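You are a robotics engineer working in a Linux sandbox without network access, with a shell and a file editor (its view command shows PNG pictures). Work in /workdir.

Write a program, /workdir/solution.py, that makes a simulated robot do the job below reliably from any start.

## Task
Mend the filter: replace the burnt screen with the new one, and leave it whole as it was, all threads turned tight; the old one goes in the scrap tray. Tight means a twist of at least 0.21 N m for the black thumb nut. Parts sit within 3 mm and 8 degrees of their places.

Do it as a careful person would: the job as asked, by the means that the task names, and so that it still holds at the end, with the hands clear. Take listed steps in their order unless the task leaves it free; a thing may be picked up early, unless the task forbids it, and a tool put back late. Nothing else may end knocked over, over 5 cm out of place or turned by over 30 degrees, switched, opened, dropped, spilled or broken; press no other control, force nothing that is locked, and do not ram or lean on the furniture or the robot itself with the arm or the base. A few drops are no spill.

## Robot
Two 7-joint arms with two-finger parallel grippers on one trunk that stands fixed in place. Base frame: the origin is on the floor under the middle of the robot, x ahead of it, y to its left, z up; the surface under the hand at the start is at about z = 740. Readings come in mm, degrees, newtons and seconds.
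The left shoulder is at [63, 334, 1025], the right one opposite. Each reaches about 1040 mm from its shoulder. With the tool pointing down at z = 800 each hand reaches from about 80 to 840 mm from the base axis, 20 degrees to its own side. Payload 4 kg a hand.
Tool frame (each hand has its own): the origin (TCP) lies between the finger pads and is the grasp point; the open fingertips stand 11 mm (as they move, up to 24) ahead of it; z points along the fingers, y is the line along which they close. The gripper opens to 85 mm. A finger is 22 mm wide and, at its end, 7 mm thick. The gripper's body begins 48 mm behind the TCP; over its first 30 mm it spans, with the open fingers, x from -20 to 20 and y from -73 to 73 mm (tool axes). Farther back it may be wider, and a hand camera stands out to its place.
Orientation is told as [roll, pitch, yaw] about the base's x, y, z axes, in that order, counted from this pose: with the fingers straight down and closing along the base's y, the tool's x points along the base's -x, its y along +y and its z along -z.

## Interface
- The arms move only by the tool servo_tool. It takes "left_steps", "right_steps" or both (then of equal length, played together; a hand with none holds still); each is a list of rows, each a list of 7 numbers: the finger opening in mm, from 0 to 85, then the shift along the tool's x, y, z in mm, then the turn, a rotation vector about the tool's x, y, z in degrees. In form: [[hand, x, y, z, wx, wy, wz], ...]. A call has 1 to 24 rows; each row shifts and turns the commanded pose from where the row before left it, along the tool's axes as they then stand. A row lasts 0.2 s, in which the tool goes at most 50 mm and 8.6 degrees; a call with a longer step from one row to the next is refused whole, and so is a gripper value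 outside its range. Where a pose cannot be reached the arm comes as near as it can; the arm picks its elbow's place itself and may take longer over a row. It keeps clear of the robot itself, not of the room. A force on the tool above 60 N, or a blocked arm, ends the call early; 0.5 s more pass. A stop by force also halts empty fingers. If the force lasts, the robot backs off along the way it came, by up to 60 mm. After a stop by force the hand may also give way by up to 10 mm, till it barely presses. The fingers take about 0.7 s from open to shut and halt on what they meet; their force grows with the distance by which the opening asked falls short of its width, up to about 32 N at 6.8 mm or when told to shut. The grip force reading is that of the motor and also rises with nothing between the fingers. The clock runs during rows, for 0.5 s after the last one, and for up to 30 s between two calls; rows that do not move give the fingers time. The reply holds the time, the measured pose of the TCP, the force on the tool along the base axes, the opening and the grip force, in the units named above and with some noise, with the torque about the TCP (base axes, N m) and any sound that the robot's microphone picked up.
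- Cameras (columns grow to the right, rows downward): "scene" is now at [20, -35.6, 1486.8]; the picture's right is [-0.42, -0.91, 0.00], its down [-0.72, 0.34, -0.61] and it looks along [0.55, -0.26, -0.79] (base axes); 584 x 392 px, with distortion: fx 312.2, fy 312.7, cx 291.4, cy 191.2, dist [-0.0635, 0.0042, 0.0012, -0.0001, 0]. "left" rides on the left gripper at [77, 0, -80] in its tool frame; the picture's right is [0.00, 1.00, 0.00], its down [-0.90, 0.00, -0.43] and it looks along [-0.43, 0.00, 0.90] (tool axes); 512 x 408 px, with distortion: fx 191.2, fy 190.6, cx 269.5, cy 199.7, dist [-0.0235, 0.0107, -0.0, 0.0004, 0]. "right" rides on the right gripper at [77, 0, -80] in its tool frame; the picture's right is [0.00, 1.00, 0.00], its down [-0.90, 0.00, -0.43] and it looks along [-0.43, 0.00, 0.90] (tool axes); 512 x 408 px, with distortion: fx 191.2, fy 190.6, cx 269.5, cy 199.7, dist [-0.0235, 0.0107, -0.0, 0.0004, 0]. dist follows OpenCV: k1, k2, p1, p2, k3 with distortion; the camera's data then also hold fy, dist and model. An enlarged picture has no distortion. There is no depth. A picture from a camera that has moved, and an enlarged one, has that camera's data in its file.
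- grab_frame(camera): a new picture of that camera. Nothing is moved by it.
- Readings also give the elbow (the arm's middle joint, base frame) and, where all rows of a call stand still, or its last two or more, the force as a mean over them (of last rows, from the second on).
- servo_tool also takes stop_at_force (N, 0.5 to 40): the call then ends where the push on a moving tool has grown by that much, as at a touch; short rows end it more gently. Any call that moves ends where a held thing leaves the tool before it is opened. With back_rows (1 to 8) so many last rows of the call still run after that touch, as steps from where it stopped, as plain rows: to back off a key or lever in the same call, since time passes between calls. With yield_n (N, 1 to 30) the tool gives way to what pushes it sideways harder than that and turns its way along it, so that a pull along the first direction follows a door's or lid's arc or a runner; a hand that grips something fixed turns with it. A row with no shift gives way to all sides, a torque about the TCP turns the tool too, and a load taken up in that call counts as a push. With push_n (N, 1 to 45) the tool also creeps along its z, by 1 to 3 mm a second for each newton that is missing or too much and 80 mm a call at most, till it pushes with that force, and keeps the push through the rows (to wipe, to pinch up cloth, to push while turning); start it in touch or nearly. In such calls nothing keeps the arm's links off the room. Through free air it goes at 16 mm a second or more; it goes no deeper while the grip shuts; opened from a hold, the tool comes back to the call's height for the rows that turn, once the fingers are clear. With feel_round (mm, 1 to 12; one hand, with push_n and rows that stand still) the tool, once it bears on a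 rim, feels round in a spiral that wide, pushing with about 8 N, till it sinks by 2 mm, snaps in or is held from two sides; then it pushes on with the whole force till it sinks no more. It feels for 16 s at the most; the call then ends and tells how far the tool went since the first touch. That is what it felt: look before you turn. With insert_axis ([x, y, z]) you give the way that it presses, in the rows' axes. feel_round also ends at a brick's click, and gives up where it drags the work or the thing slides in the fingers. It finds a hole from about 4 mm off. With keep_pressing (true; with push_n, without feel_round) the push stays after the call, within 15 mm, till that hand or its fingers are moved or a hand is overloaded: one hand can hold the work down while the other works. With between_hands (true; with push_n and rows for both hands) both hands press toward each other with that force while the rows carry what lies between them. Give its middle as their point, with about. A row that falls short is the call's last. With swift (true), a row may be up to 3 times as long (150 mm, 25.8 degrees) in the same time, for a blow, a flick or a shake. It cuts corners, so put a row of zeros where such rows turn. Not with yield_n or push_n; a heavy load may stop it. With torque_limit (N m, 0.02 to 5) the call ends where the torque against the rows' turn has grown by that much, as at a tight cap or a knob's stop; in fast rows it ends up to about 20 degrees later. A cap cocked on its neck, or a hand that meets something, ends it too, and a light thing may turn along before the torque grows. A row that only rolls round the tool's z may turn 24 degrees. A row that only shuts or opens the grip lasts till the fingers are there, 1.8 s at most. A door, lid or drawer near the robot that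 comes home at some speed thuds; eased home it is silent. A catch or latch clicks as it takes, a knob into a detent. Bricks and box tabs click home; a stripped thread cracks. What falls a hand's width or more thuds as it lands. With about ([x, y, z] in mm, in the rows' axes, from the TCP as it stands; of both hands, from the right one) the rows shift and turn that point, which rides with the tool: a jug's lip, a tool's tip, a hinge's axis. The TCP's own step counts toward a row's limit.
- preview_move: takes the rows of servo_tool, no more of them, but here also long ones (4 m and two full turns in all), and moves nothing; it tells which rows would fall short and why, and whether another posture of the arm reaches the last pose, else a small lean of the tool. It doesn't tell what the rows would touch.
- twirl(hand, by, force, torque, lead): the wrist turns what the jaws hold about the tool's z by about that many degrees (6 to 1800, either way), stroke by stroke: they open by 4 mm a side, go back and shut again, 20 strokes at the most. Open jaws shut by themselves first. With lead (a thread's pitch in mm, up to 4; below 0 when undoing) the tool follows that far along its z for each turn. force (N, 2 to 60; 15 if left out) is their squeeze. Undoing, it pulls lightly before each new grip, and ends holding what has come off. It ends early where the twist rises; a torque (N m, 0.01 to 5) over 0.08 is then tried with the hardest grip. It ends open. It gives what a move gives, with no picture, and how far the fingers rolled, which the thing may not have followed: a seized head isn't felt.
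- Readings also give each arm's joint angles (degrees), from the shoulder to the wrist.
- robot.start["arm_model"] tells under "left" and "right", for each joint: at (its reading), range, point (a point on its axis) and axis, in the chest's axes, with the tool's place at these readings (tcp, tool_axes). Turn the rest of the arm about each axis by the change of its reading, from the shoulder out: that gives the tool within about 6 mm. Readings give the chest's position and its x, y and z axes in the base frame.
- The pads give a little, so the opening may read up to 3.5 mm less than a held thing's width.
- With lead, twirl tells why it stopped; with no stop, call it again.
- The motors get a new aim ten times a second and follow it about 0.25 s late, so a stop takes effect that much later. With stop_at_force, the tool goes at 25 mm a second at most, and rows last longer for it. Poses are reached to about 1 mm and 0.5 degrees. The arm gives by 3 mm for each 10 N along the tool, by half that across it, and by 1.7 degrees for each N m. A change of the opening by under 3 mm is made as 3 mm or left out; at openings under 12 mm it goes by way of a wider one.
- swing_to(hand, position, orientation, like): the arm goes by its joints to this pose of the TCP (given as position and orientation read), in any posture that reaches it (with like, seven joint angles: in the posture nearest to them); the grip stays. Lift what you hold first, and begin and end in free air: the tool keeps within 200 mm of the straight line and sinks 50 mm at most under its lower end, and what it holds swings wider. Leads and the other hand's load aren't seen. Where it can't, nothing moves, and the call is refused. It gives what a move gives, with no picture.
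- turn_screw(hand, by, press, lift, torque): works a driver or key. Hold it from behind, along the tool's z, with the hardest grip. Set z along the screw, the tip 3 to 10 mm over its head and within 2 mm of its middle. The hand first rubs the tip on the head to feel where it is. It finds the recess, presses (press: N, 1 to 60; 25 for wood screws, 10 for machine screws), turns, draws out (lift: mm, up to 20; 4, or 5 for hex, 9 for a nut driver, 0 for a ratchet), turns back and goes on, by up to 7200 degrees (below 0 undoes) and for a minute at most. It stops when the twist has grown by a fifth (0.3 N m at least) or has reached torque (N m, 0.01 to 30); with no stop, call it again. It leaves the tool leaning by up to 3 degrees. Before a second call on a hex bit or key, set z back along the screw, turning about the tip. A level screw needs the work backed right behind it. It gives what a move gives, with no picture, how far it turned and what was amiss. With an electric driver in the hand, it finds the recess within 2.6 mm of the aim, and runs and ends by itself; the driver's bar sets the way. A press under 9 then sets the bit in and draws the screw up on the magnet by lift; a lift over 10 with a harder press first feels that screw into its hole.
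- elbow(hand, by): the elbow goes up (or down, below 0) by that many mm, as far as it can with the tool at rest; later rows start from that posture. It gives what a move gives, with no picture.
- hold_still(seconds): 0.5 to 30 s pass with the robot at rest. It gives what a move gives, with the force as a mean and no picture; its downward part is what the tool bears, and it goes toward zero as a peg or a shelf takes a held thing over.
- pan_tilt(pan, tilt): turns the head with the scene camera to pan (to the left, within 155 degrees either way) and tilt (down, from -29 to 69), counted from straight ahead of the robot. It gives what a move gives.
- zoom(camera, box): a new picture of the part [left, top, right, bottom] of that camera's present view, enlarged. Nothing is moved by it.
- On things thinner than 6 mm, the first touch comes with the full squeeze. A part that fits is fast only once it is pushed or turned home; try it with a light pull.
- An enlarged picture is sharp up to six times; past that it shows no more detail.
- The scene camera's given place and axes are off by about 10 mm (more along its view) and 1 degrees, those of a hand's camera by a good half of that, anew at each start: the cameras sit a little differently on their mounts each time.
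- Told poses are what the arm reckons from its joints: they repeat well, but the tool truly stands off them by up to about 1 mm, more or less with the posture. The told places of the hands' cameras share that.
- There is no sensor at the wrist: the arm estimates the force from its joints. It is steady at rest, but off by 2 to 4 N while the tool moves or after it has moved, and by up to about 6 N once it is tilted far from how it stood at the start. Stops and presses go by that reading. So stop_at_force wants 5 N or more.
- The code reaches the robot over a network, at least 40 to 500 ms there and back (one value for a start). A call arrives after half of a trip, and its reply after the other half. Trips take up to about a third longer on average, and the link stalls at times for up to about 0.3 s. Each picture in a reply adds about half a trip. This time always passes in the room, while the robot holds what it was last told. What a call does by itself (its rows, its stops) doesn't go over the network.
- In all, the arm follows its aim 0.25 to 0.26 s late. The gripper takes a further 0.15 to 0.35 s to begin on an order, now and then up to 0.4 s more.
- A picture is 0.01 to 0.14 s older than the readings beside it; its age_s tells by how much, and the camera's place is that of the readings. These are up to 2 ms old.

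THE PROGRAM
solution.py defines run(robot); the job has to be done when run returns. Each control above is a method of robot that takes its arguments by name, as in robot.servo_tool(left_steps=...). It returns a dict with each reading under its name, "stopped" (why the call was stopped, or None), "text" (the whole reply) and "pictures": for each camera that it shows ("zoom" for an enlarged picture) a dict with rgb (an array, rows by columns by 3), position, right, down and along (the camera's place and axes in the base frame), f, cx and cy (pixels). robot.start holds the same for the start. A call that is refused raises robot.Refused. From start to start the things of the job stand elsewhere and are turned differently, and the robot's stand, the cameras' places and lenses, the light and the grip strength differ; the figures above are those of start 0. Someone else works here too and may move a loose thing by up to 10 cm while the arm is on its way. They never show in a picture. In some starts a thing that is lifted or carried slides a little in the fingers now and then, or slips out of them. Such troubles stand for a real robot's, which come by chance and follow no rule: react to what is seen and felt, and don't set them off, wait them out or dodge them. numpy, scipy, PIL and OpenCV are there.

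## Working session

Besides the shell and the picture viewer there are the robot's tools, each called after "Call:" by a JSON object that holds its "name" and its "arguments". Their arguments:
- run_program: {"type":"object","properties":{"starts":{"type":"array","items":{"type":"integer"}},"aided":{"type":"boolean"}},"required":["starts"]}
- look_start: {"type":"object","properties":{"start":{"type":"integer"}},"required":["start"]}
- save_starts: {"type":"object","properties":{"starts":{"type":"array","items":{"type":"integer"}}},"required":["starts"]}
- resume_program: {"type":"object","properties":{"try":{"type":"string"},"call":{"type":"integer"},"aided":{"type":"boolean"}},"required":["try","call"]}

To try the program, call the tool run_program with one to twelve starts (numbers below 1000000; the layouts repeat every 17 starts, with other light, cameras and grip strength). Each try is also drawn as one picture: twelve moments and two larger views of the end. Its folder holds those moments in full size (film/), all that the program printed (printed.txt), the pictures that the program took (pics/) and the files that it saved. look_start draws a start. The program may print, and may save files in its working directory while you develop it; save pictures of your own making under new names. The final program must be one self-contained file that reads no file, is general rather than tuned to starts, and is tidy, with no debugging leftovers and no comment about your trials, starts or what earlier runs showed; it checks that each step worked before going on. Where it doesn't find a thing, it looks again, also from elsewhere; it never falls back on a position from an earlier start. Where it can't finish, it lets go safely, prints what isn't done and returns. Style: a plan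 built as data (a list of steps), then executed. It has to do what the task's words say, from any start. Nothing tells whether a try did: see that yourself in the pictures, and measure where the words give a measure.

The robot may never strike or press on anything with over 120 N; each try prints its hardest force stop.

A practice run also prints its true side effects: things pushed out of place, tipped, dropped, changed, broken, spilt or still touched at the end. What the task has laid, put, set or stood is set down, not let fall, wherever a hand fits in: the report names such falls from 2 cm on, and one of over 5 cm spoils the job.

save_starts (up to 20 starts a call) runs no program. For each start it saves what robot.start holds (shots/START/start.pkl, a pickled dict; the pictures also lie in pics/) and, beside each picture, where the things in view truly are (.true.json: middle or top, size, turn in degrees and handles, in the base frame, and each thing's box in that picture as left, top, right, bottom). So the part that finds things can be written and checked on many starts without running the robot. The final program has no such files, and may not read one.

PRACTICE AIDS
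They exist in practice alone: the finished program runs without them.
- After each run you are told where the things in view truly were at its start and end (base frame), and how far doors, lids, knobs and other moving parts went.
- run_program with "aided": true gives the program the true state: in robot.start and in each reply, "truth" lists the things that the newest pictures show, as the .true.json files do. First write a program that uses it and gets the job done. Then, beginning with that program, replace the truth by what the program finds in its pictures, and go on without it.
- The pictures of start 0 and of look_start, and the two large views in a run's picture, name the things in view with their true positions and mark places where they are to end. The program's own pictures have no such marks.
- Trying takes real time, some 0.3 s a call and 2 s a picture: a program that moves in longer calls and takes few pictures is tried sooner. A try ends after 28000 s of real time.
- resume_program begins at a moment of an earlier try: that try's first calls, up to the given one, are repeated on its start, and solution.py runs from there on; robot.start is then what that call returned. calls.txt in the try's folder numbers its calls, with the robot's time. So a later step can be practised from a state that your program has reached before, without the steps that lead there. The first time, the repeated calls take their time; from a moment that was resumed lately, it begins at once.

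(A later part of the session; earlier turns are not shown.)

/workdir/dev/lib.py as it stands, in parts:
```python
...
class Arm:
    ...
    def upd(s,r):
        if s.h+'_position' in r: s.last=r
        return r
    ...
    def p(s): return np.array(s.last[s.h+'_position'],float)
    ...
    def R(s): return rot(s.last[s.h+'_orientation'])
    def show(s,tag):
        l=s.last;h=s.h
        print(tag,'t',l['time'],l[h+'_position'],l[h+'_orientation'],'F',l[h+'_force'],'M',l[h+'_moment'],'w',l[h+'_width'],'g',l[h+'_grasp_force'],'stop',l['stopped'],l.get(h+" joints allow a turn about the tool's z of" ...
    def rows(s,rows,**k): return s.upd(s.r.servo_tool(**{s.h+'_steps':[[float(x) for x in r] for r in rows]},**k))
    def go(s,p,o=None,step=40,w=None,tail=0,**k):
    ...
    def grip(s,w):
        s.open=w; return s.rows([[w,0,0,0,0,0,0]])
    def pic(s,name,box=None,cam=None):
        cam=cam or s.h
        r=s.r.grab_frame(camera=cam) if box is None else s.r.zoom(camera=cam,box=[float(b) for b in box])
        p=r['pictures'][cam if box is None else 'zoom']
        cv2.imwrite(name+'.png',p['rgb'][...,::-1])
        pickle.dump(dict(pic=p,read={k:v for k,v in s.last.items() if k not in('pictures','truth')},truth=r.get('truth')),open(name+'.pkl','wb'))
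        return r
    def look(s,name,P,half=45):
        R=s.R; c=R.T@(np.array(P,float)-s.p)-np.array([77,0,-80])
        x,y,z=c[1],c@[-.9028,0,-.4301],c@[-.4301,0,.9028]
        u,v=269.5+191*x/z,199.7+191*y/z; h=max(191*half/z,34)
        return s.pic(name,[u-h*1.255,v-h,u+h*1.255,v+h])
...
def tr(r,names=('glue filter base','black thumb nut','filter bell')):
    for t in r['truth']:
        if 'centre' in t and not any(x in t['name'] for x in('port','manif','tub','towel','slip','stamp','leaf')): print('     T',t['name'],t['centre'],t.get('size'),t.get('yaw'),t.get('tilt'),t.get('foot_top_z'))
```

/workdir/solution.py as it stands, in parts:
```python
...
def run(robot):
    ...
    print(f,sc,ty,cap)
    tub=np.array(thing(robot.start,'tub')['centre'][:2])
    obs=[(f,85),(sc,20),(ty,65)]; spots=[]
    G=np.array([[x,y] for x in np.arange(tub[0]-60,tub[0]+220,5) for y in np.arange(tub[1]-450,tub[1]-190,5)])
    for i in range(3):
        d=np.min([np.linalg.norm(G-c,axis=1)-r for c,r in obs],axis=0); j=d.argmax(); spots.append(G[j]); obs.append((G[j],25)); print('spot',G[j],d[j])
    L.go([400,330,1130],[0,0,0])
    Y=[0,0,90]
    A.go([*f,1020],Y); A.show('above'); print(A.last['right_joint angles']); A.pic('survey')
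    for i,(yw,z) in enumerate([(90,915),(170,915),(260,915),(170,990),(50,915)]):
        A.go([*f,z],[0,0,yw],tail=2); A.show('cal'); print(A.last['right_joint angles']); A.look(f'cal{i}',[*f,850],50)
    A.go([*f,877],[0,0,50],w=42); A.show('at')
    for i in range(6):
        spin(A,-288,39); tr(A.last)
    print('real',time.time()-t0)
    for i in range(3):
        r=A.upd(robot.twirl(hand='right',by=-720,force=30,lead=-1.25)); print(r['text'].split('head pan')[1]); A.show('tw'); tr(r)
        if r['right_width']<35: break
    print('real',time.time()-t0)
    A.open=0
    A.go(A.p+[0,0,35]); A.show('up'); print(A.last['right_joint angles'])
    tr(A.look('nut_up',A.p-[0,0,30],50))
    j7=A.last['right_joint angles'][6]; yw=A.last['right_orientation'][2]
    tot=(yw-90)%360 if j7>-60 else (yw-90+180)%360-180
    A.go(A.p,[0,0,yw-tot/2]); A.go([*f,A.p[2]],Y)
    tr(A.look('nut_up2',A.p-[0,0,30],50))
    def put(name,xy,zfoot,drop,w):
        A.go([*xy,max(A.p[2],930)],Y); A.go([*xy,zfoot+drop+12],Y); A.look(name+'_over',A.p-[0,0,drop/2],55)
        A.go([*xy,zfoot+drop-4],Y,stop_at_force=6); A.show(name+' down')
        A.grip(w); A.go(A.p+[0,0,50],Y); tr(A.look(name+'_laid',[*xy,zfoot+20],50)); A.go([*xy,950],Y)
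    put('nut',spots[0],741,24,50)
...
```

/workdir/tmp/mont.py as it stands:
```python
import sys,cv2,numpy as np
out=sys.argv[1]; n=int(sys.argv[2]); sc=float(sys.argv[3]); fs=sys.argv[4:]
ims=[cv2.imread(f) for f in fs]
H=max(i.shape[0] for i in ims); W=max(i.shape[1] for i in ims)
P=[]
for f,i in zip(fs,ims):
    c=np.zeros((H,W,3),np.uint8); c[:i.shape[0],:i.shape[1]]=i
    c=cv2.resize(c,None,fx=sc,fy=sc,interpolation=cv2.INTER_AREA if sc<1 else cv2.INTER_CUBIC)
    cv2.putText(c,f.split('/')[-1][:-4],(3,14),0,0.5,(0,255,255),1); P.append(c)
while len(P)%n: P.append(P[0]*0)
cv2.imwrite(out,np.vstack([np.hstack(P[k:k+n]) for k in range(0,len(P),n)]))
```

Call:
{"name": "run_program", "arguments": {"starts": [6,1], "aided": true}}

```text
start 6: the program crashed; ended at 159 s after 58 calls; force stops 0; side effects: none; picture: runs/005_start6/film.png
truly, at the start (base frame, mm): glue filter base middle [602.0, -168.0, 804.0], turned -109.0 degrees; new screen middle [535.0, 23.0, 766.0], turned -118.0 degrees; filter bell middle [602.0, -168.0, 815.0], turned -109.0 degrees; black thumb nut middle [602.0, -168.0, 862.0], turned -109.0 degrees; scrap tray top [427.0, -153.0, 745.0], turned -90.0 degrees; yellow port cap middle [440.0, -325.0, 749.0], turned -90.0 degrees; yellow port cap middle [385.0, -325.0, 749.0], turned -90.0 degrees; yellow port cap middle [440.0, -380.0, 749.0], turned -90.0 degrees; yellow port cap middle [385.0, -380.0, 749.0], turned -90.0 degrees; glue manifold middle [565.0, -355.0, 763.0], turned 180.0 degrees; scrap tray middle [427.0, -153.0, 756.0], turned -90.0 degrees; tub middle [440.0, 220.0, 765.0], turned -90.0 degrees; towel middle [656.0, 204.0, 758.0], its own corners [[639.0, 206.0, 741.0], [630.0,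 134.0, 743.0], [608.0, 144.0, 749.0], [676.0, 318.0, 741.0]], 24% lying open
truly, at the end (base frame, mm): glue filter base middle [602.0, -168.0, 804.0], turned -109.0 degrees; new screen middle [535.0, 23.0, 766.0], turned -118.0 degrees; screen retainer middle [602.0, -168.0, 840.0], turned -109.0 degrees; filter bell middle [655.0, 10.0, 778.0], turned -109.0 degrees; black thumb nut middle [380.0, 25.0, 750.0], turned 33.0 degrees; burnt screen middle [602.0, -168.0, 809.0], turned -109.0 degrees; scrap tray top [427.0, -153.0, 745.0], turned -90.0 degrees; scrap tray middle [427.0, -153.0, 756.0], turned -90.0 degrees; glue manifold middle [565.0, -355.0, 763.0], turned 180.0 degrees; yellow port cap middle [440.0, -325.0, 749.0], turned -90.0 degrees; rubber stamp middle [490.0, 505.0, 918.0], turned -90.0 degrees; test record slip middle [375.0, 490.0, 881.0], its own corners [[325.0, 524.0, 880.0], [325.0, 456.0, 881.0], [425.0, 456.0, 880.0], [425.0, 524.0, 880.0]], 100% lying open; yellow port cap middle [440.0, -380.0, 749.0], turned -90.0 degrees; yellow port cap middle [385.0, -325.0, 749.0], turned -90.0 degrees; test record slip middle [379.0, 562.0, 881.0], its own corners [[329.0, 596.0, 880.0], [329.0, 528.0, 880.0], [429.0, 528.0, 880.0], [429.0, 596.0, 880.0]], 100% lying open; yellow port cap middle [385.0, -380.0, 749.0], turned -90.0 degrees
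truly, parts that move: bronze bush slides from 0 (shut) to 10 (open) mm: 0 at the start, 0 to 0 on the way, 0 at the end
] [47.0, 47.0, 75.0] -109.0 0 [900.0, 975.0]
     T black thumb nut [380.0, 25.0, 750.0] [30.0, 30.0, 18.0] 33.0 0 [741.0, 759.0]
     T burnt screen [602.0, -168.0, 809.0] [30.0, 30.0, 50.0] -109.0 0 [784.0, 834.0]
     T scrap tray [427.0, -153.0, 756.0] [110.0, 90.0, 30.0] -90.0 0 [741.0, 771.0]
bell down t 152.8 [654.7, 9.6, 815.2] [-0.2, 0.2, 89.8] F [0.5, 1.4, -0.6] M [-0.32, -0.04, 0.17] w 46.8 g 41.1 stop stopped in row 1 (right hand): the force on the tool changed by as much as was asked; the commanded pose now lies on the row's line, as far along as the tool got [70.0, -300.0]
     T glue filter base [602.0, -168.0, 804.0] [140.0, 68.0, 126.0] -109.0 0 [741.0, 867.0]
     T new screen [535.0, 23.0, 766.0] [30.0, 30.0, 50.0] -118.0 0 [741.0, 791.0]
     T filter bell [655.0, 10.0, 778.0] [47.0, 47.0, 75.0] -109.0 0 [741.0, 816.0]
     T black thumb nut [380.0, 25.0, 750.0] [30.0, 30.0, 18.0] 33.0 0 [741.0, 759.0]
     T scrap tray [427.0, -153.0, 756.0] [110.0, 90.0, 30.0] -90.0 0 [741.0, 771.0]
     T ink pad [485.0, 605.0, 886.0] [90.0, 60.0, 12.0] -88.0 0 [880.0, 892.0]
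     T bronze bush [590.0, 585.0, 912.0] None None None None
     T stem guide block [590.0, 585.0, 895.0] [50.0, 44.0, 30.0] -96.0 0 [880.0, 910.0]
     T glue filter base [602.0, -168.0, 804.0] [140.0, 68.0, 126.0] -109.0 0 [741.0, 867.0]
     T new screen [535.0, 23.0, 766.0] [30.0, 30.0, 50.0] -118.0 0 [741.0, 791.0]
     T screen retainer [602.0, -168.0, 840.0] [33.0, 33.0, 11.0] -109.0 0 [834.0, 845.0]
     T filter bell [655.0, 10.0, 778.0] [47.0, 47.0, 75.0] -109.0 0 [741.0, 816.0]
     T black thumb nut [380.0, 25.0, 750.0] [30.0, 30.0, 18.0] 33.0 0 [741.0, 759.0]
     T burnt screen [602.0, -168.0, 809.0] [30.0, 30.0, 50.0] -109.0 0 [784.0, 834.0]
     T scrap tray [427.0, -153.0, 756.0] [110.0, 90.0, 30.0] -90.0 0 [741.0, 771.0]
Traceback (most recent call last):
  File "solution.py", line 111, in run
    ring=[t for t in r['truth'] if 'centre' in t and np.linalg.norm(np.array(t['centre'][:2])-f)<10 and 'base' not in t['name'] and 'screen' not in t['name']][0]
         ~~~~~~~~~~~~~~~~~~~~~~~~~~~~~~~~~~~~~~~~~~~~~~~~~~~~~~~~~~~~~~~~~~~~~~~~~~~~~~~~~~~~~~~~~~~~~~~~~~~~~~~~~~~~~~~~~~~~~~~~~~~~~~~~~~~~~~~~~~~~~~~~~~~~~^^^
IndexError: list index out of range

start 1: the program crashed; ended at 165 s after 58 calls; force stops 0; side effects: none; picture: runs/005_start1/film.png
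truly, at the start (base frame, mm): glue filter base middle [716.0, -238.0, 804.0], turned -105.0 degrees; new screen middle [673.0, -42.0, 766.0], turned -82.0 degrees; filter bell middle [716.0, -238.0, 815.0], turned -105.0 degrees; black thumb nut middle [716.0, -238.0, 862.0], turned -105.0 degrees; scrap tray top [579.0, -256.0, 745.0], turned -93.0 degrees; yellow port cap middle [535.0, -375.0, 749.0], turned -90.0 degrees; yellow port cap middle [535.0, -430.0, 749.0], turned -90.0 degrees; yellow port cap middle [590.0, -375.0, 749.0], turned -90.0 degrees; yellow port cap middle [590.0, -430.0, 749.0], turned -90.0 degrees; scrap tray middle [579.0, -256.0, 756.0], turned -93.0 degrees; tub middle [590.0, 170.0, 765.0], turned -90.0 degrees; glue manifold middle [715.0, -405.0, 763.0], turned 180.0 degrees; towel middle [806.0, 153.0, 758.0], its own corners [[789.0, 156.0, 741.0], [780.0, 84.0, 743.0], [758.0, 94.0, 749.0], [826.0, 267.0, 741.0]], 24% lying open
truly, at the end (base frame, mm): glue filter base middle [716.0, -238.0, 804.0], turned -105.0 degrees; new screen middle [673.0, -42.0, 766.0], turned -82.0 degrees; screen retainer middle [716.0, -238.0, 840.0], turned -105.0 degrees; filter bell middle [764.0, -106.0, 765.0], turned 159.0 degrees; black thumb nut middle [530.0, -69.0, 750.0], turned 44.0 degrees; burnt screen middle [716.0, -238.0, 809.0], turned -105.0 degrees; scrap tray top [579.0, -256.0, 745.0], turned -93.0 degrees; scrap tray middle [579.0, -256.0, 756.0], turned -93.0 degrees; glue manifold middle [715.0, -405.0, 763.0], turned 180.0 degrees; yellow port cap middle [590.0, -375.0, 749.0], turned -90.0 degrees; yellow port cap middle [535.0, -375.0, 749.0], turned -90.0 degrees; yellow port cap middle [590.0, -430.0, 749.0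], turned -90.0 degrees; test record slip middle [525.0, 440.0, 881.0], its own corners [[475.0, 474.0, 880.0], [475.0, 406.0, 881.0], [575.0, 406.0, 880.0], [575.0, 474.0, 880.0]], 100% lying open; yellow port cap middle [535.0, -430.0, 749.0], turned -90.0 degrees; test record slip middle [529.0, 512.0, 881.0], its own corners [[479.0, 546.0, 880.0], [479.0, 478.0, 880.0], [579.0, 478.0, 880.0], [579.0, 546.0, 880.0]], 100% lying open; rubber stamp middle [640.0, 455.0, 918.0], turned -90.0 degrees
, 0.5, -2.1] M [-0.03, 0.2, 0.1] w 46.4 g 42.5 stop None [90.0, -270.0]
     T glue filter base [716.0, -238.0, 804.0] [140.0, 68.0, 126.0] -105.0 0 [741.0, 867.0]
     T new screen [673.0, -42.0, 766.0] [30.0, 30.0, 50.0] -82.0 0 [741.0, 791.0]
     T screen retainer [716.0, -238.0, 840.0] [33.0, 33.0, 11.0] -105.0 0 [834.0, 845.0]
     T filter bell [717.0, -237.0, 938.0] [47.0, 47.0, 75.0] -104.0 0 [900.0, 976.0]
     T black thumb nut [530.0, -69.0, 750.0] [30.0, 30.0, 18.0] 44.0 0 [741.0, 759.0]
     T burnt screen [716.0, -238.0, 809.0] [30.0, 30.0, 50.0] -105.0 0 [784.0, 834.0]
     T scrap tray [579.0, -256.0, 756.0] [110.0, 90.0, 30.0] -93.0 0 [741.0, 771.0]
bell down t 159.3 [746.4, -170.2, 940.6] [-0.9, -0.1, 89.9] F [2.5, 0.7, -2.9] M [-0.02, 0.4, -0.03] w 46.4 g 42.3 stop None [70.0, -270.0]
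     T glue filter base [716.0, -238.0, 804.0] [140.0, 68.0, 126.0] -105.0 0 [741.0, 867.0]
     T new screen [673.0, -42.0, 766.0] [30.0, 30.0, 50.0] -82.0 0 [741.0, 791.0]
     T filter bell [764.0, -106.0, 765.0] [47.0, 47.0, 75.0] 159.0 90 [735.0, 794.0]
     T black thumb nut [530.0, -69.0, 750.0] [30.0, 30.0, 18.0] 44.0 0 [741.0, 759.0]
     T scrap tray [579.0, -256.0, 756.0] [110.0, 90.0, 30.0] -93.0 0 [741.0, 771.0]
     T glue filter base [716.0, -238.0, 804.0] [140.0, 68.0, 126.0] -105.0 0 [741.0, 867.0]
     T new screen [673.0, -42.0, 766.0] [30.0, 30.0, 50.0] -82.0 0 [741.0, 791.0]
     T screen retainer [716.0, -238.0, 840.0] [33.0, 33.0, 11.0] -105.0 0 [834.0, 845.0]
     T filter bell [764.0, -106.0, 765.0] [47.0, 47.0, 75.0] 159.0 90 [735.0, 794.0]
     T black thumb nut [530.0, -69.0, 750.0] [30.0, 30.0, 18.0] 44.0 0 [741.0, 759.0]
     T burnt screen [716.0, -238.0, 809.0] [30.0, 30.0, 50.0] -105.0 0 [784.0, 834.0]
     T scrap tray [579.0, -256.0, 756.0] [110.0, 90.0, 30.0] -93.0 0 [741.0, 771.0]
Traceback (most recent call last):
  File "solution.py", line 111, in run
    ring=[t for t in r['truth'] if 'centre' in t and np.linalg.norm(np.array(t['centre'][:2])-f)<10 and 'base' not in t['name'] and 'screen' not in t['name']][0]
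         ~~~~~~~~~~~~~~~~~~~~~~~~~~~~~~~~~~~~~~~~~~~~~~~~~~~~~~~~~~~~~~~~~~~~~~~~~~~~~~~~~~~~~~~~~~~~~~~~~~~~~~~~~~~~~~~~~~~~~~~~~~~~~~~~~~~~~~~~~~~~~~~~~~~~~^^^
IndexError: list index out of range
```

```bash
cd /workdir; ls runs
```

```text
002_start6
003_start6
004_start6
005_start1
005_start6
```

```bash
cd /workdir; R=runs/005_start1; grep -v "^     T" $R/printed.txt | cut -c1-260 | head -62; tail -16 $R/calls.txt; grep -n real runs/005_start6/printed.txt
```

```text
[ 716. -238.] [673. -42.] [ 579. -256.] [ 590. -375.]
spot [530. -70.] 125.71547618561317
spot [805. -60.] 113.22161986704711
spot [ 615. -115.] 71.17692030835673
above t 6.1 [715.8, -238.8, 1019.3] [0.2, 0.2, 89.9] F [0.1, 0.4, -1.2] M [-0.07, -0.02, 0.08] w 85.1 g 0.0 stop None [80.0, -270.0]
[12.4, 59.7, 37.9, 14.9, -33.7, 108.5, -92.9]
cal t 7.9 [716.6, -236.4, 915.6] [-0.1, 0.0, 89.9] F [0.2, 0.9, -1.5] M [-0.12, 0.07, 0.1] w 85.1 g 0.0 stop None [90.0, -280.0]
[19.7, 58.7, 39.8, 40.8, -33.2, 87.9, -85.1]
cal t 11.2 [716.2, -238.3, 914.0] [-0.1, -0.1, 170.1] F [0.1, 0.2, -0.3] M [0.08, 0.07, 0.0] w 85.1 g 0.0 stop None [170.0, -200.0]
[16.0, 57.2, 27.3, 40.7, -22.9, 85.7, -8.5]
cal t 14.7 [715.7, -238.2, 915.2] [0.2, 0.1, -100.0] F [1.0, 0.5, -1.6] M [-0.08, 0.18, -0.01] w 85.1 g 0.0 stop None [260.0, -110.0]
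[10.9, 55.9, 9.8, 40.8, -8.2, 83.6, 75.6]
cal t 18.2 [716.0, -237.9, 989.5] [-0.2, -0.1, 170.3] F [-0.4, 2.2, 0.1] M [-0.3, 0.1, 0.03] w 85.1 g 0.0 stop None [170.0, -190.0]
[12.4, 56.7, 22.3, 26.2, -18.9, 98.7, -12.4]
cal t 22.5 [715.7, -238.3, 914.3] [0.1, 0.2, 49.8] F [-0.2, -0.5, -0.1] M [0.01, 0.02, 0.0] w 85.1 g 0.1 stop None [50.0, -320.0]
[19.8, 59.0, 40.7, 40.8, -33.9, 88.2, -124.8]
at t 24.1 [715.7, -238.1, 877.1] [-0.3, 0.0, 49.8] F [0.9, 1.4, 1.0] M [-0.19, 0.13, -0.1] w 42.6 g 0.1 stop None [60.0, -320.0]
 spun t 29.9 [715.9, -238.6, 878.3] [-0.1, -0.2, -21.8] F [0.2, -3.9, -0.3] M [0.33, 0.29, 0.1] w 29.6 g 42.6 stop None [330.0, -50.0]
 back t 36.0 [716.2, -237.2, 878.5] [-0.2, 0.0, 49.9] F [0.8, 0.1, -1.3] M [0.08, 0.16, 0.07] w 39.1 g 0.2 stop None [60.0, -310.0]
 spun t 42.0 [716.0, -238.3, 879.2] [-0.2, -0.2, -21.9] F [-0.8, -2.2, -1.3] M [-0.06, 0.07, 0.02] w 29.6 g 42.7 stop None [330.0, -50.0]
 back t 47.7 [716.3, -237.5, 879.5] [-0.1, -0.1, 50.0] F [0.1, 0.5, -0.5] M [0.0, 0.08, -0.05] w 39.5 g 0.0 stop None [60.0, -310.0]
 spun t 53.5 [716.7, -238.3, 881.3] [-0.3, -0.2, -21.9] F [-2.6, -2.6, 1.6] M [0.09, -0.07, -0.04] w 29.6 g 42.7 stop None [330.0, -40.0]
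 back t 59.3 [715.8, -238.0, 880.7] [-0.2, 0.0, 49.9] F [1.3, 0.7, -0.6] M [-0.08, 0.19, 0.02] w 39.1 g 0.2 stop None [60.0, -320.0]
 spun t 65.2 [716.1, -238.4, 881.5] [-0.2, 0.0, -22.0] F [-0.3, -2.2, 1.8] M [-0.02, 0.23, 0.04] w 29.3 g 43.1 stop None [330.0, -40.0]
 back t 70.9 [715.9, -238.0, 881.8] [-0.2, 0.0, 49.5] F [0.4, 0.7, -1.4] M [-0.11, 0.12, -0.11] w 39.1 g 0.0 stop None [60.0, -320.0]
 spun t 76.7 [716.3, -238.5, 882.7] [0.1, -0.2, -21.8] F [-1.1, -1.9, 1.4] M [-0.02, 0.11, 0.11] w 29.6 g 42.6 stop None [330.0, -40.0]
 back t 82.7 [716.2, -237.8, 883.2] [-0.2, -0.2, 49.8] F [0.8, -2.0, -0.2] M [0.41, 0.05, 0.02] w 39.1 g 0.2 stop None [60.0, -320.0]
 spun t 88.5 [716.6, -238.7, 884.5] [-0.2, -0.3, -21.8] F [1.5, -3.1, -1.0] M [0.06, 0.07, 0.12] w 29.6 g 42.9 stop None [330.0, -40.0]
 back t 94.2 [716.2, -237.2, 884.3] [-0.2, -0.1, 49.8] F [-0.4, 0.0, -1.3] M [-0.02, -0.01, 0.08] w 39.1 g 0.1 stop None [60.0, -320.0]
real 175.8635323047638
, tilt: [-12.3, 47.3]
fingers rolled: -480.0
strokes: 3
stopped: it has come off its thread and is still held
tw t 123.2 [716.1, -237.9, 890.3] [-0.2, 0.0, -10.0] F [0.4, 1.2, 0.1] M [-0.11, 0.09, 0.08] w 30.0 g 43.0 stop it has come off its thread and is still held None
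real 229.8495500087738
up t 124.7 [715.9, -237.8, 924.4] [-0.2, 0.0, -10.0] F [1.5, 2.6, -0.3] M [-0.24, 0.25, 0.11] w 30.0 g 43.1 stop None [350.0, -20.0]
[4.4, 56.8, -12.3, 38.2, 10.5, 85.8, 157.9]
nut down t 138.6 [530.3, -69.3, 765.2] [0.1, -0.2, 90.1] F [1.1, 0.3, 0.9] M [-0.09, 0.26, 0.12] w 30.0 g 43.1 stop stopped in row 1 (right hand): the force on the tool changed by as much as was asked; the commanded pose now lies on the row's line, as far alon
bell t 150.2 [715.9, -238.5, 852.4] [-0.5, 0.1, 89.8] F [0.2, 0.9, -0.3] M [-0.11, 0.06, 0.1] w 46.4 g 41.8 stop None [100.0, -290.0]
bell up t 152.9 [717.1, -237.9, 974.5] [0.4, -0.1, 90.3] F [1.8, 0.5, -2.1] M [-0.03, 0.2, 0.1] w 46.4 g 42.5 stop None [90.0, -270.0]
bell down t 159.3 [746.4, -170.2, 940.6] [-0.9, -0.1, 89.9] F [2.5, 0.7, -2.9] M [-0.02, 0.4, -0.03] w 46.4 g 42.3 stop None [70.0, -270.0]
Traceback (most recent call last):
  File "solution.py", line 111, in run
    ring=[t for t in r['truth'] if 'centre' in t and np.linalg.norm(np.array(t['centre'][:2])-f)<10 and 'base' not in t['name'] and 'screen' not in t['name']][0]
         ~~~~~~~~~~~~~~~~~~~~~~~~~~~~~~~~~~~~~~~~~~~~~~~~~~~~~~~~~~~~~~~~~~~~~~~~~~~~~~~~~~~~~~~~~~~~~~~~~~~~~~~~~~~~~~~~~~~~~~~~~~~~~~~~~~~~~~~~~~~~~~~~~~~~~^^^
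IndexError: list index out of range
43 148.3 s servo_tool
44 150.2 s servo_tool
45 150.3 s zoom
46 152.9 s servo_tool
47 152.9 s zoom
48 155.1 s servo_tool
49 157.0 s servo_tool
50 157.1 s zoom
51 159.3 s servo_tool
52 160.5 s servo_tool
53 162.0 s servo_tool
54 162.1 s zoom
55 163.5 s servo_tool
56 165.1 s servo_tool
57 165.2 s zoom
58 165.3 s grab_frame
72:real 163.9149947166443
85:real 227.54939222335815
```

```bash
cd /workdir; R=runs/005_start1;S=runs/005_start6; python3 tmp/mont.py tmp/m.png 4 0.9 $R/survey.png $R/cal1.png $R/nut_up2.png $R/nut_laid.png $R/bell_on.png $R/bell_held0.png $R/bell_held1.png $R/bell_over.png $R/ring_on.png $R/ring_wide.png $S/bell_over.png $S/bell_laid.png
```

```text
(no output)
```

View /workdir/tmp/m.png

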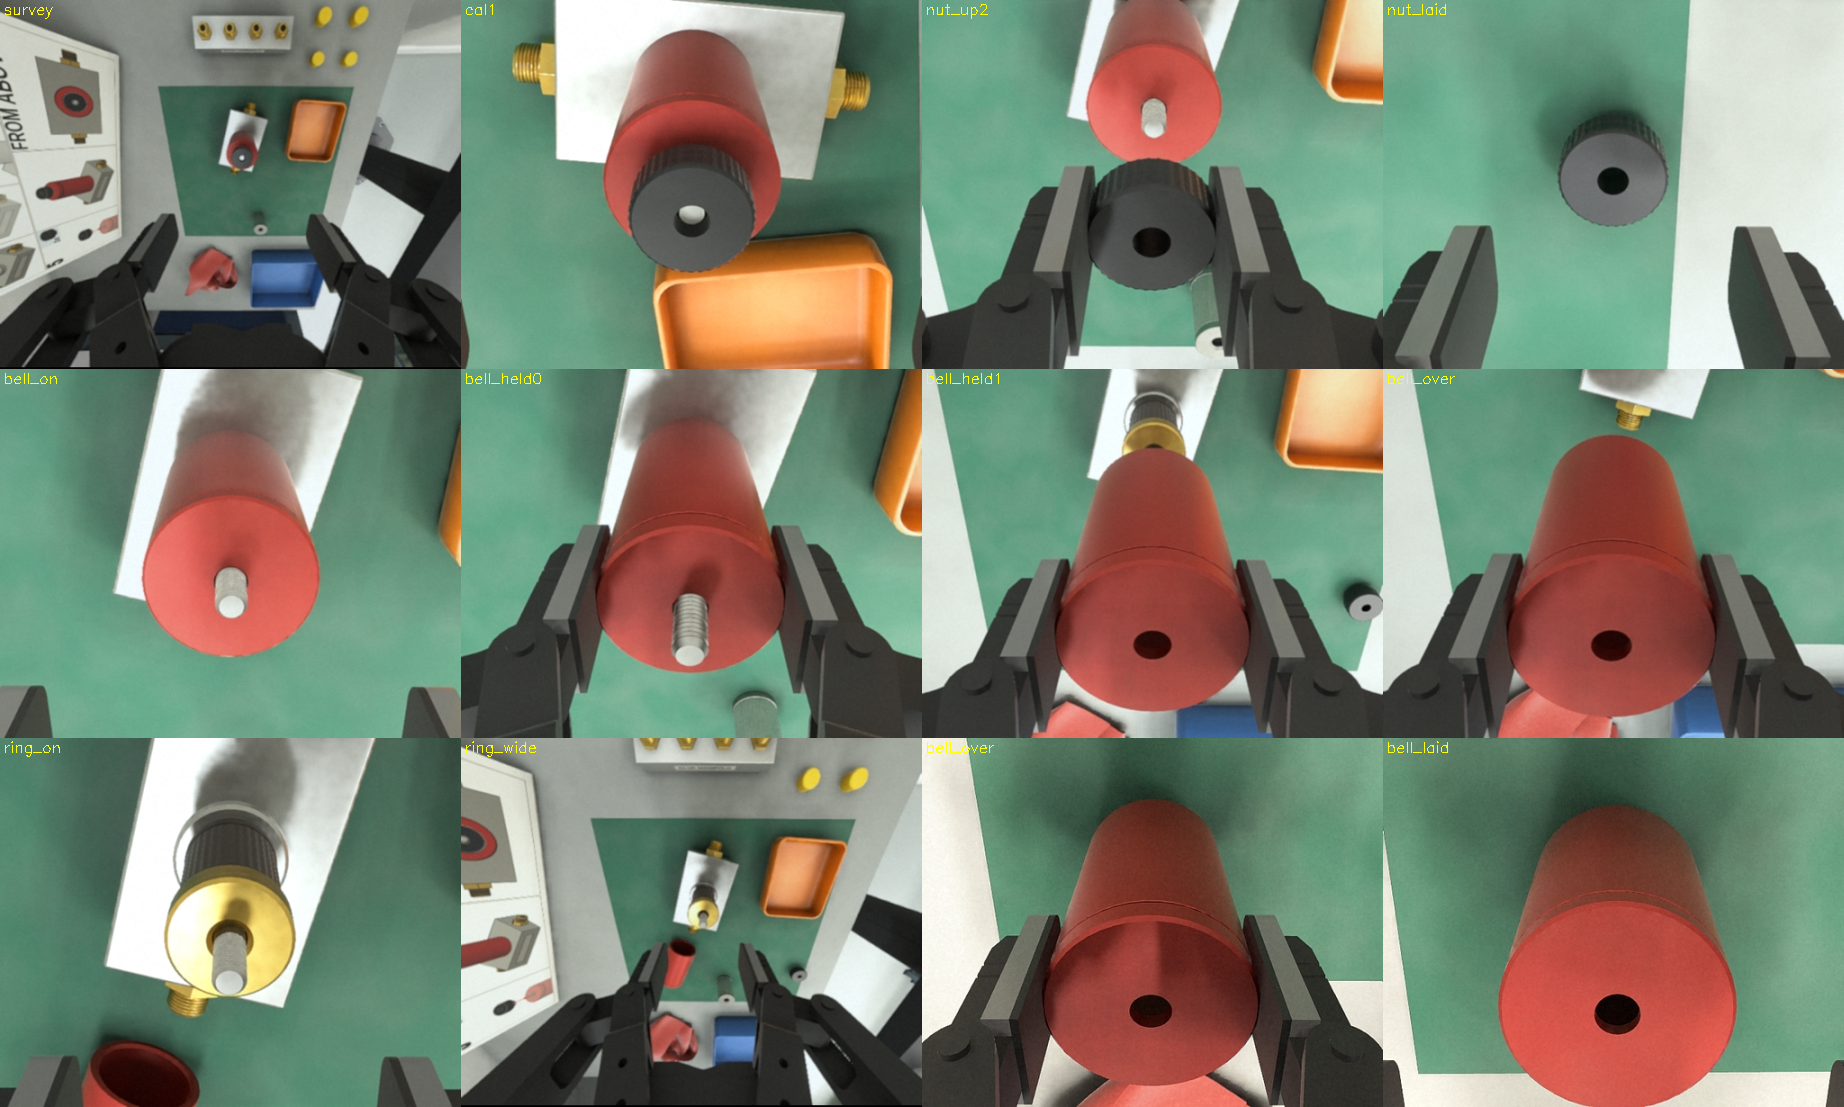

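```bash
cd /workdir; cat > dev/e4.py <<'E'
import time
mem={}
def note(r):
    for t in r['truth']:
        if 'centre' in t: mem[t['name']]=t
    return r
def get(A,name):
    note(A.r.grab_frame(camera=A.h)); return mem[name]
def spin(A,deg,w_open,**k):
    n=int(np.ceil(abs(deg)/24)); d=deg/n
    A.open=0
    r=A.rows([[0,0,0,0,0,0,0]]+[[0,0,0,1.25*d/360,0,0,d]]*n,**k); A.show(' spun')
    if r['stopped']: return r
    A.open=w_open
    r=A.rows([[w_open,0,0,0,0,0,0]]+[[w_open,0,0,0,0,0,-d]]*n)
    return r
NAMES=dict(nut='black thumb nut',bell='filter bell',ring='screen retainer',old='burnt screen',new='new screen',base='glue filter base',tray='scrap tray')
def run(robot):
    t0=time.time()
    A=Arm(robot,'right'); L=Arm(robot,'left'); note(robot.start)
    def T(*ks):
        note(A.last)
        for k in ks:
            t=mem.get(NAMES[k])
            if t: print('      T',k,t['centre'],'yaw',t['yaw'],'tilt',t['tilt'],t['foot_top_z'],'rel',np.round(A.R.T@(np.array(t['centre'])-A.p),1))
    xy=lambda k:np.array(mem[NAMES[k]]['centre'][:2])
    f=xy('base'); SH=np.array([62,-335.])
    tub=np.array(mem['tub']['centre'][:2])
    obs=[(f,85),(xy('new'),30),(xy('tray'),60)]; spots=[]
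    G=np.array([[x,y] for x in np.arange(tub[0]-45,tub[0]+200,5) for y in np.arange(tub[1]-450,tub[1]-200,5)])
    G=G[np.linalg.norm(G-SH,axis=1)<650]
    for i in range(3):
        d=np.min([np.linalg.norm(G-c,axis=1)-r for c,r in obs],axis=0); j=d.argmax(); spots.append(G[j]); obs.append((G[j],25)); print('spot',G[j],d[j])
    L.go([400,330,1130],[0,0,0])
    A.pic('scene',cam='scene'); A.pic('scenez',[146,98,438,294],cam='scene')
    YW=[90,135,180][int(f[0])%3]; Y=[0,0,YW]
    def cap(p):
        d=np.array(p[:2])-SH; h=np.sqrt(724**2-(p[2]+310-1025)**2); n=np.linalg.norm(d)
        return [*(SH+d*min(1,h/n)),p[2]]
    A.go(cap([*(f+xy('tray')+xy('new'))/3,1030]),[0,0,90]); A.show('above'); A.pic('survey')
    for i,(yw,z) in enumerate([(90,950),(90,905),(180,905),(270,905),(180,940),(50,905)]):
        A.go([*f,z],[0,0,yw],tail=2); A.show('cal'); A.look(f'cal{i}',[*f,850],50)
    get(A,NAMES['base']); T('base'); f=xy('base')
    A.go([*f,877],[0,0,50],w=42); A.show('at')
    for i in range(6): spin(A,-300,39)
    T('nut','base')
    for i in range(3):
        r=A.upd(robot.twirl(hand='right',by=-720,force=30,lead=-1.25)); print(r['text'].split('head pan')[1].split('\n')[1:]); A.show('tw'); T('nut')
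        if r['right_width']<35: break
    A.open=0
    A.go(A.p+[0,0,30]); A.show('up')
    j7=A.last['right_joint angles'][6]; yw=A.last['right_orientation'][2]
    un=yw+360*round((j7+180-yw)/360)
    A.go(A.p,[0,0,(un+YW)/2]); A.go([*f,A.p[2]],Y)
    A.look('nut_up',A.p-[0,0,30],50); T('nut')
    def put(name,xy,zfoot,drop,w):
        z=max(A.p[2],880+drop)
        A.go(cap([*xy,z]),Y,step=30); A.show(name+' carried'); T(name)
        A.go([*xy,zfoot+drop+12],Y); A.look(name+'_over',A.p-[0,0,drop/2],55);T(name)
        A.go([*xy,zfoot+drop-4],Y,stop_at_force=6); A.show(name+' down')
        A.grip(w); A.go(A.p+[0,0,50],Y); A.look(name+'_laid',[*xy,zfoot+20],50); T(name); A.go(cap([*xy,915]),Y)
    put('nut',spots[0],741,24,50)
    def off(name,zg,zfoot,w,zc):
        A.go([*f,905],Y,w=w); note(A.look(name+'_on',[*f,zc],50)); T('base')
        A.go([*f,zg],Y,stop_at_force=8); A.grip(0); A.show(name); A.look(name+'_held0',[*f,zg-10],55); T(name)
        A.go([*f,875+zg-zfoot],Y,step=15); A.show(name+' up'); note(A.look(name+'_held1',A.p-[0,0,25],60)); T(name,'ring','old')
    off('bell',836,778,66,835); put('bell',spots[1],741,58,66)
    off('ring',856,834,50,835); put('ring',spots[2],741,22,50)
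    off('old',830,784,48,825); get(A,NAMES['tray']); put('old',xy('tray'),745,46,48)
    A.go([*f,905],Y,w=48); A.look('rod',[*f,835],55); A.pic('rodw')
    print('real',time.time()-t0)
    def pick(name,dz,w):
        A.go(cap([*xy(name),930]),Y,w=w); note(A.pic(name+'_wide')); T(name); p=xy(name)
        A.go([*p,741+dz+45],Y); note(A.look(name+'_see',mem[NAMES[name]]['centre'],45)); T(name)
        if np.linalg.norm(p-xy(name))>2:
            print('MOVED'); p=xy(name); A.go([*p,741+dz+45],Y)
        A.go([*p,741+dz],Y,stop_at_force=8); A.grip(0); A.show(name+' grip'); A.look(name+'_got0',A.p-[0,0,10],55); T(name)
        A.go([*p,761+dz],Y); A.show(name+' lift'); T(name)
        A.go(cap([*p,878+dz]),Y,step=30); A.show(name+' high'); T(name)
    def fit(name,dz,zfoot,w):
        get(A,NAMES['base']); f=xy('base')
        A.go([*f,878+dz],Y,tail=2,step=30); A.show(name+' aim'); A.look(name+'_aim',A.p-[0,0,25],60); T(name,'base')
        A.go([*f,zfoot+dz-4],Y,stop_at_force=7); A.show(name+' in'); A.look(name+'_in',A.p-[0,0,10],55); T(name)
        if w: A.grip(w); A.go([*f,905],Y); A.look(name+'_done',[*f,835],50); T(name,'base')
    pick('new',46,48); fit('new',46,784,48)
    pick('ring',22,48); fit('ring',22,834,48)
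    pick('bell',58,66); fit('bell',58,778,66)
    pick('nut',24,48); fit('nut',24,856,0)
    print('real',time.time()-t0)
    for i in range(5):
        r=A.upd(robot.twirl(hand='right',by=1800,force=30,lead=1.25,torque=0.3)); print(r['text'].split('head pan')[1].split('\n')[1:]); A.show('tw'); T('nut','base')
        if r['stopped']: break
    A.open=44; A.go(A.p+[0,0,35]); A.look('end',[*f,850],50)
    print('real',time.time()-t0)
E
sed -i "s/'stop',l\['stopped'\],l.get.*$/'stop',(l['stopped'] or '')[:90],'j4 j7',l[h+'_joint angles'][3],l[h+'_joint angles'][6],[(k,v) for k,v in l.items() if 'sound' in k or 'hear' in k or 'short' in k] or '')/" dev/lib.py
cat dev/lib.py dev/e4.py > solution.py; python3 -m py_compile solution.py
```

```text
(no output)
```

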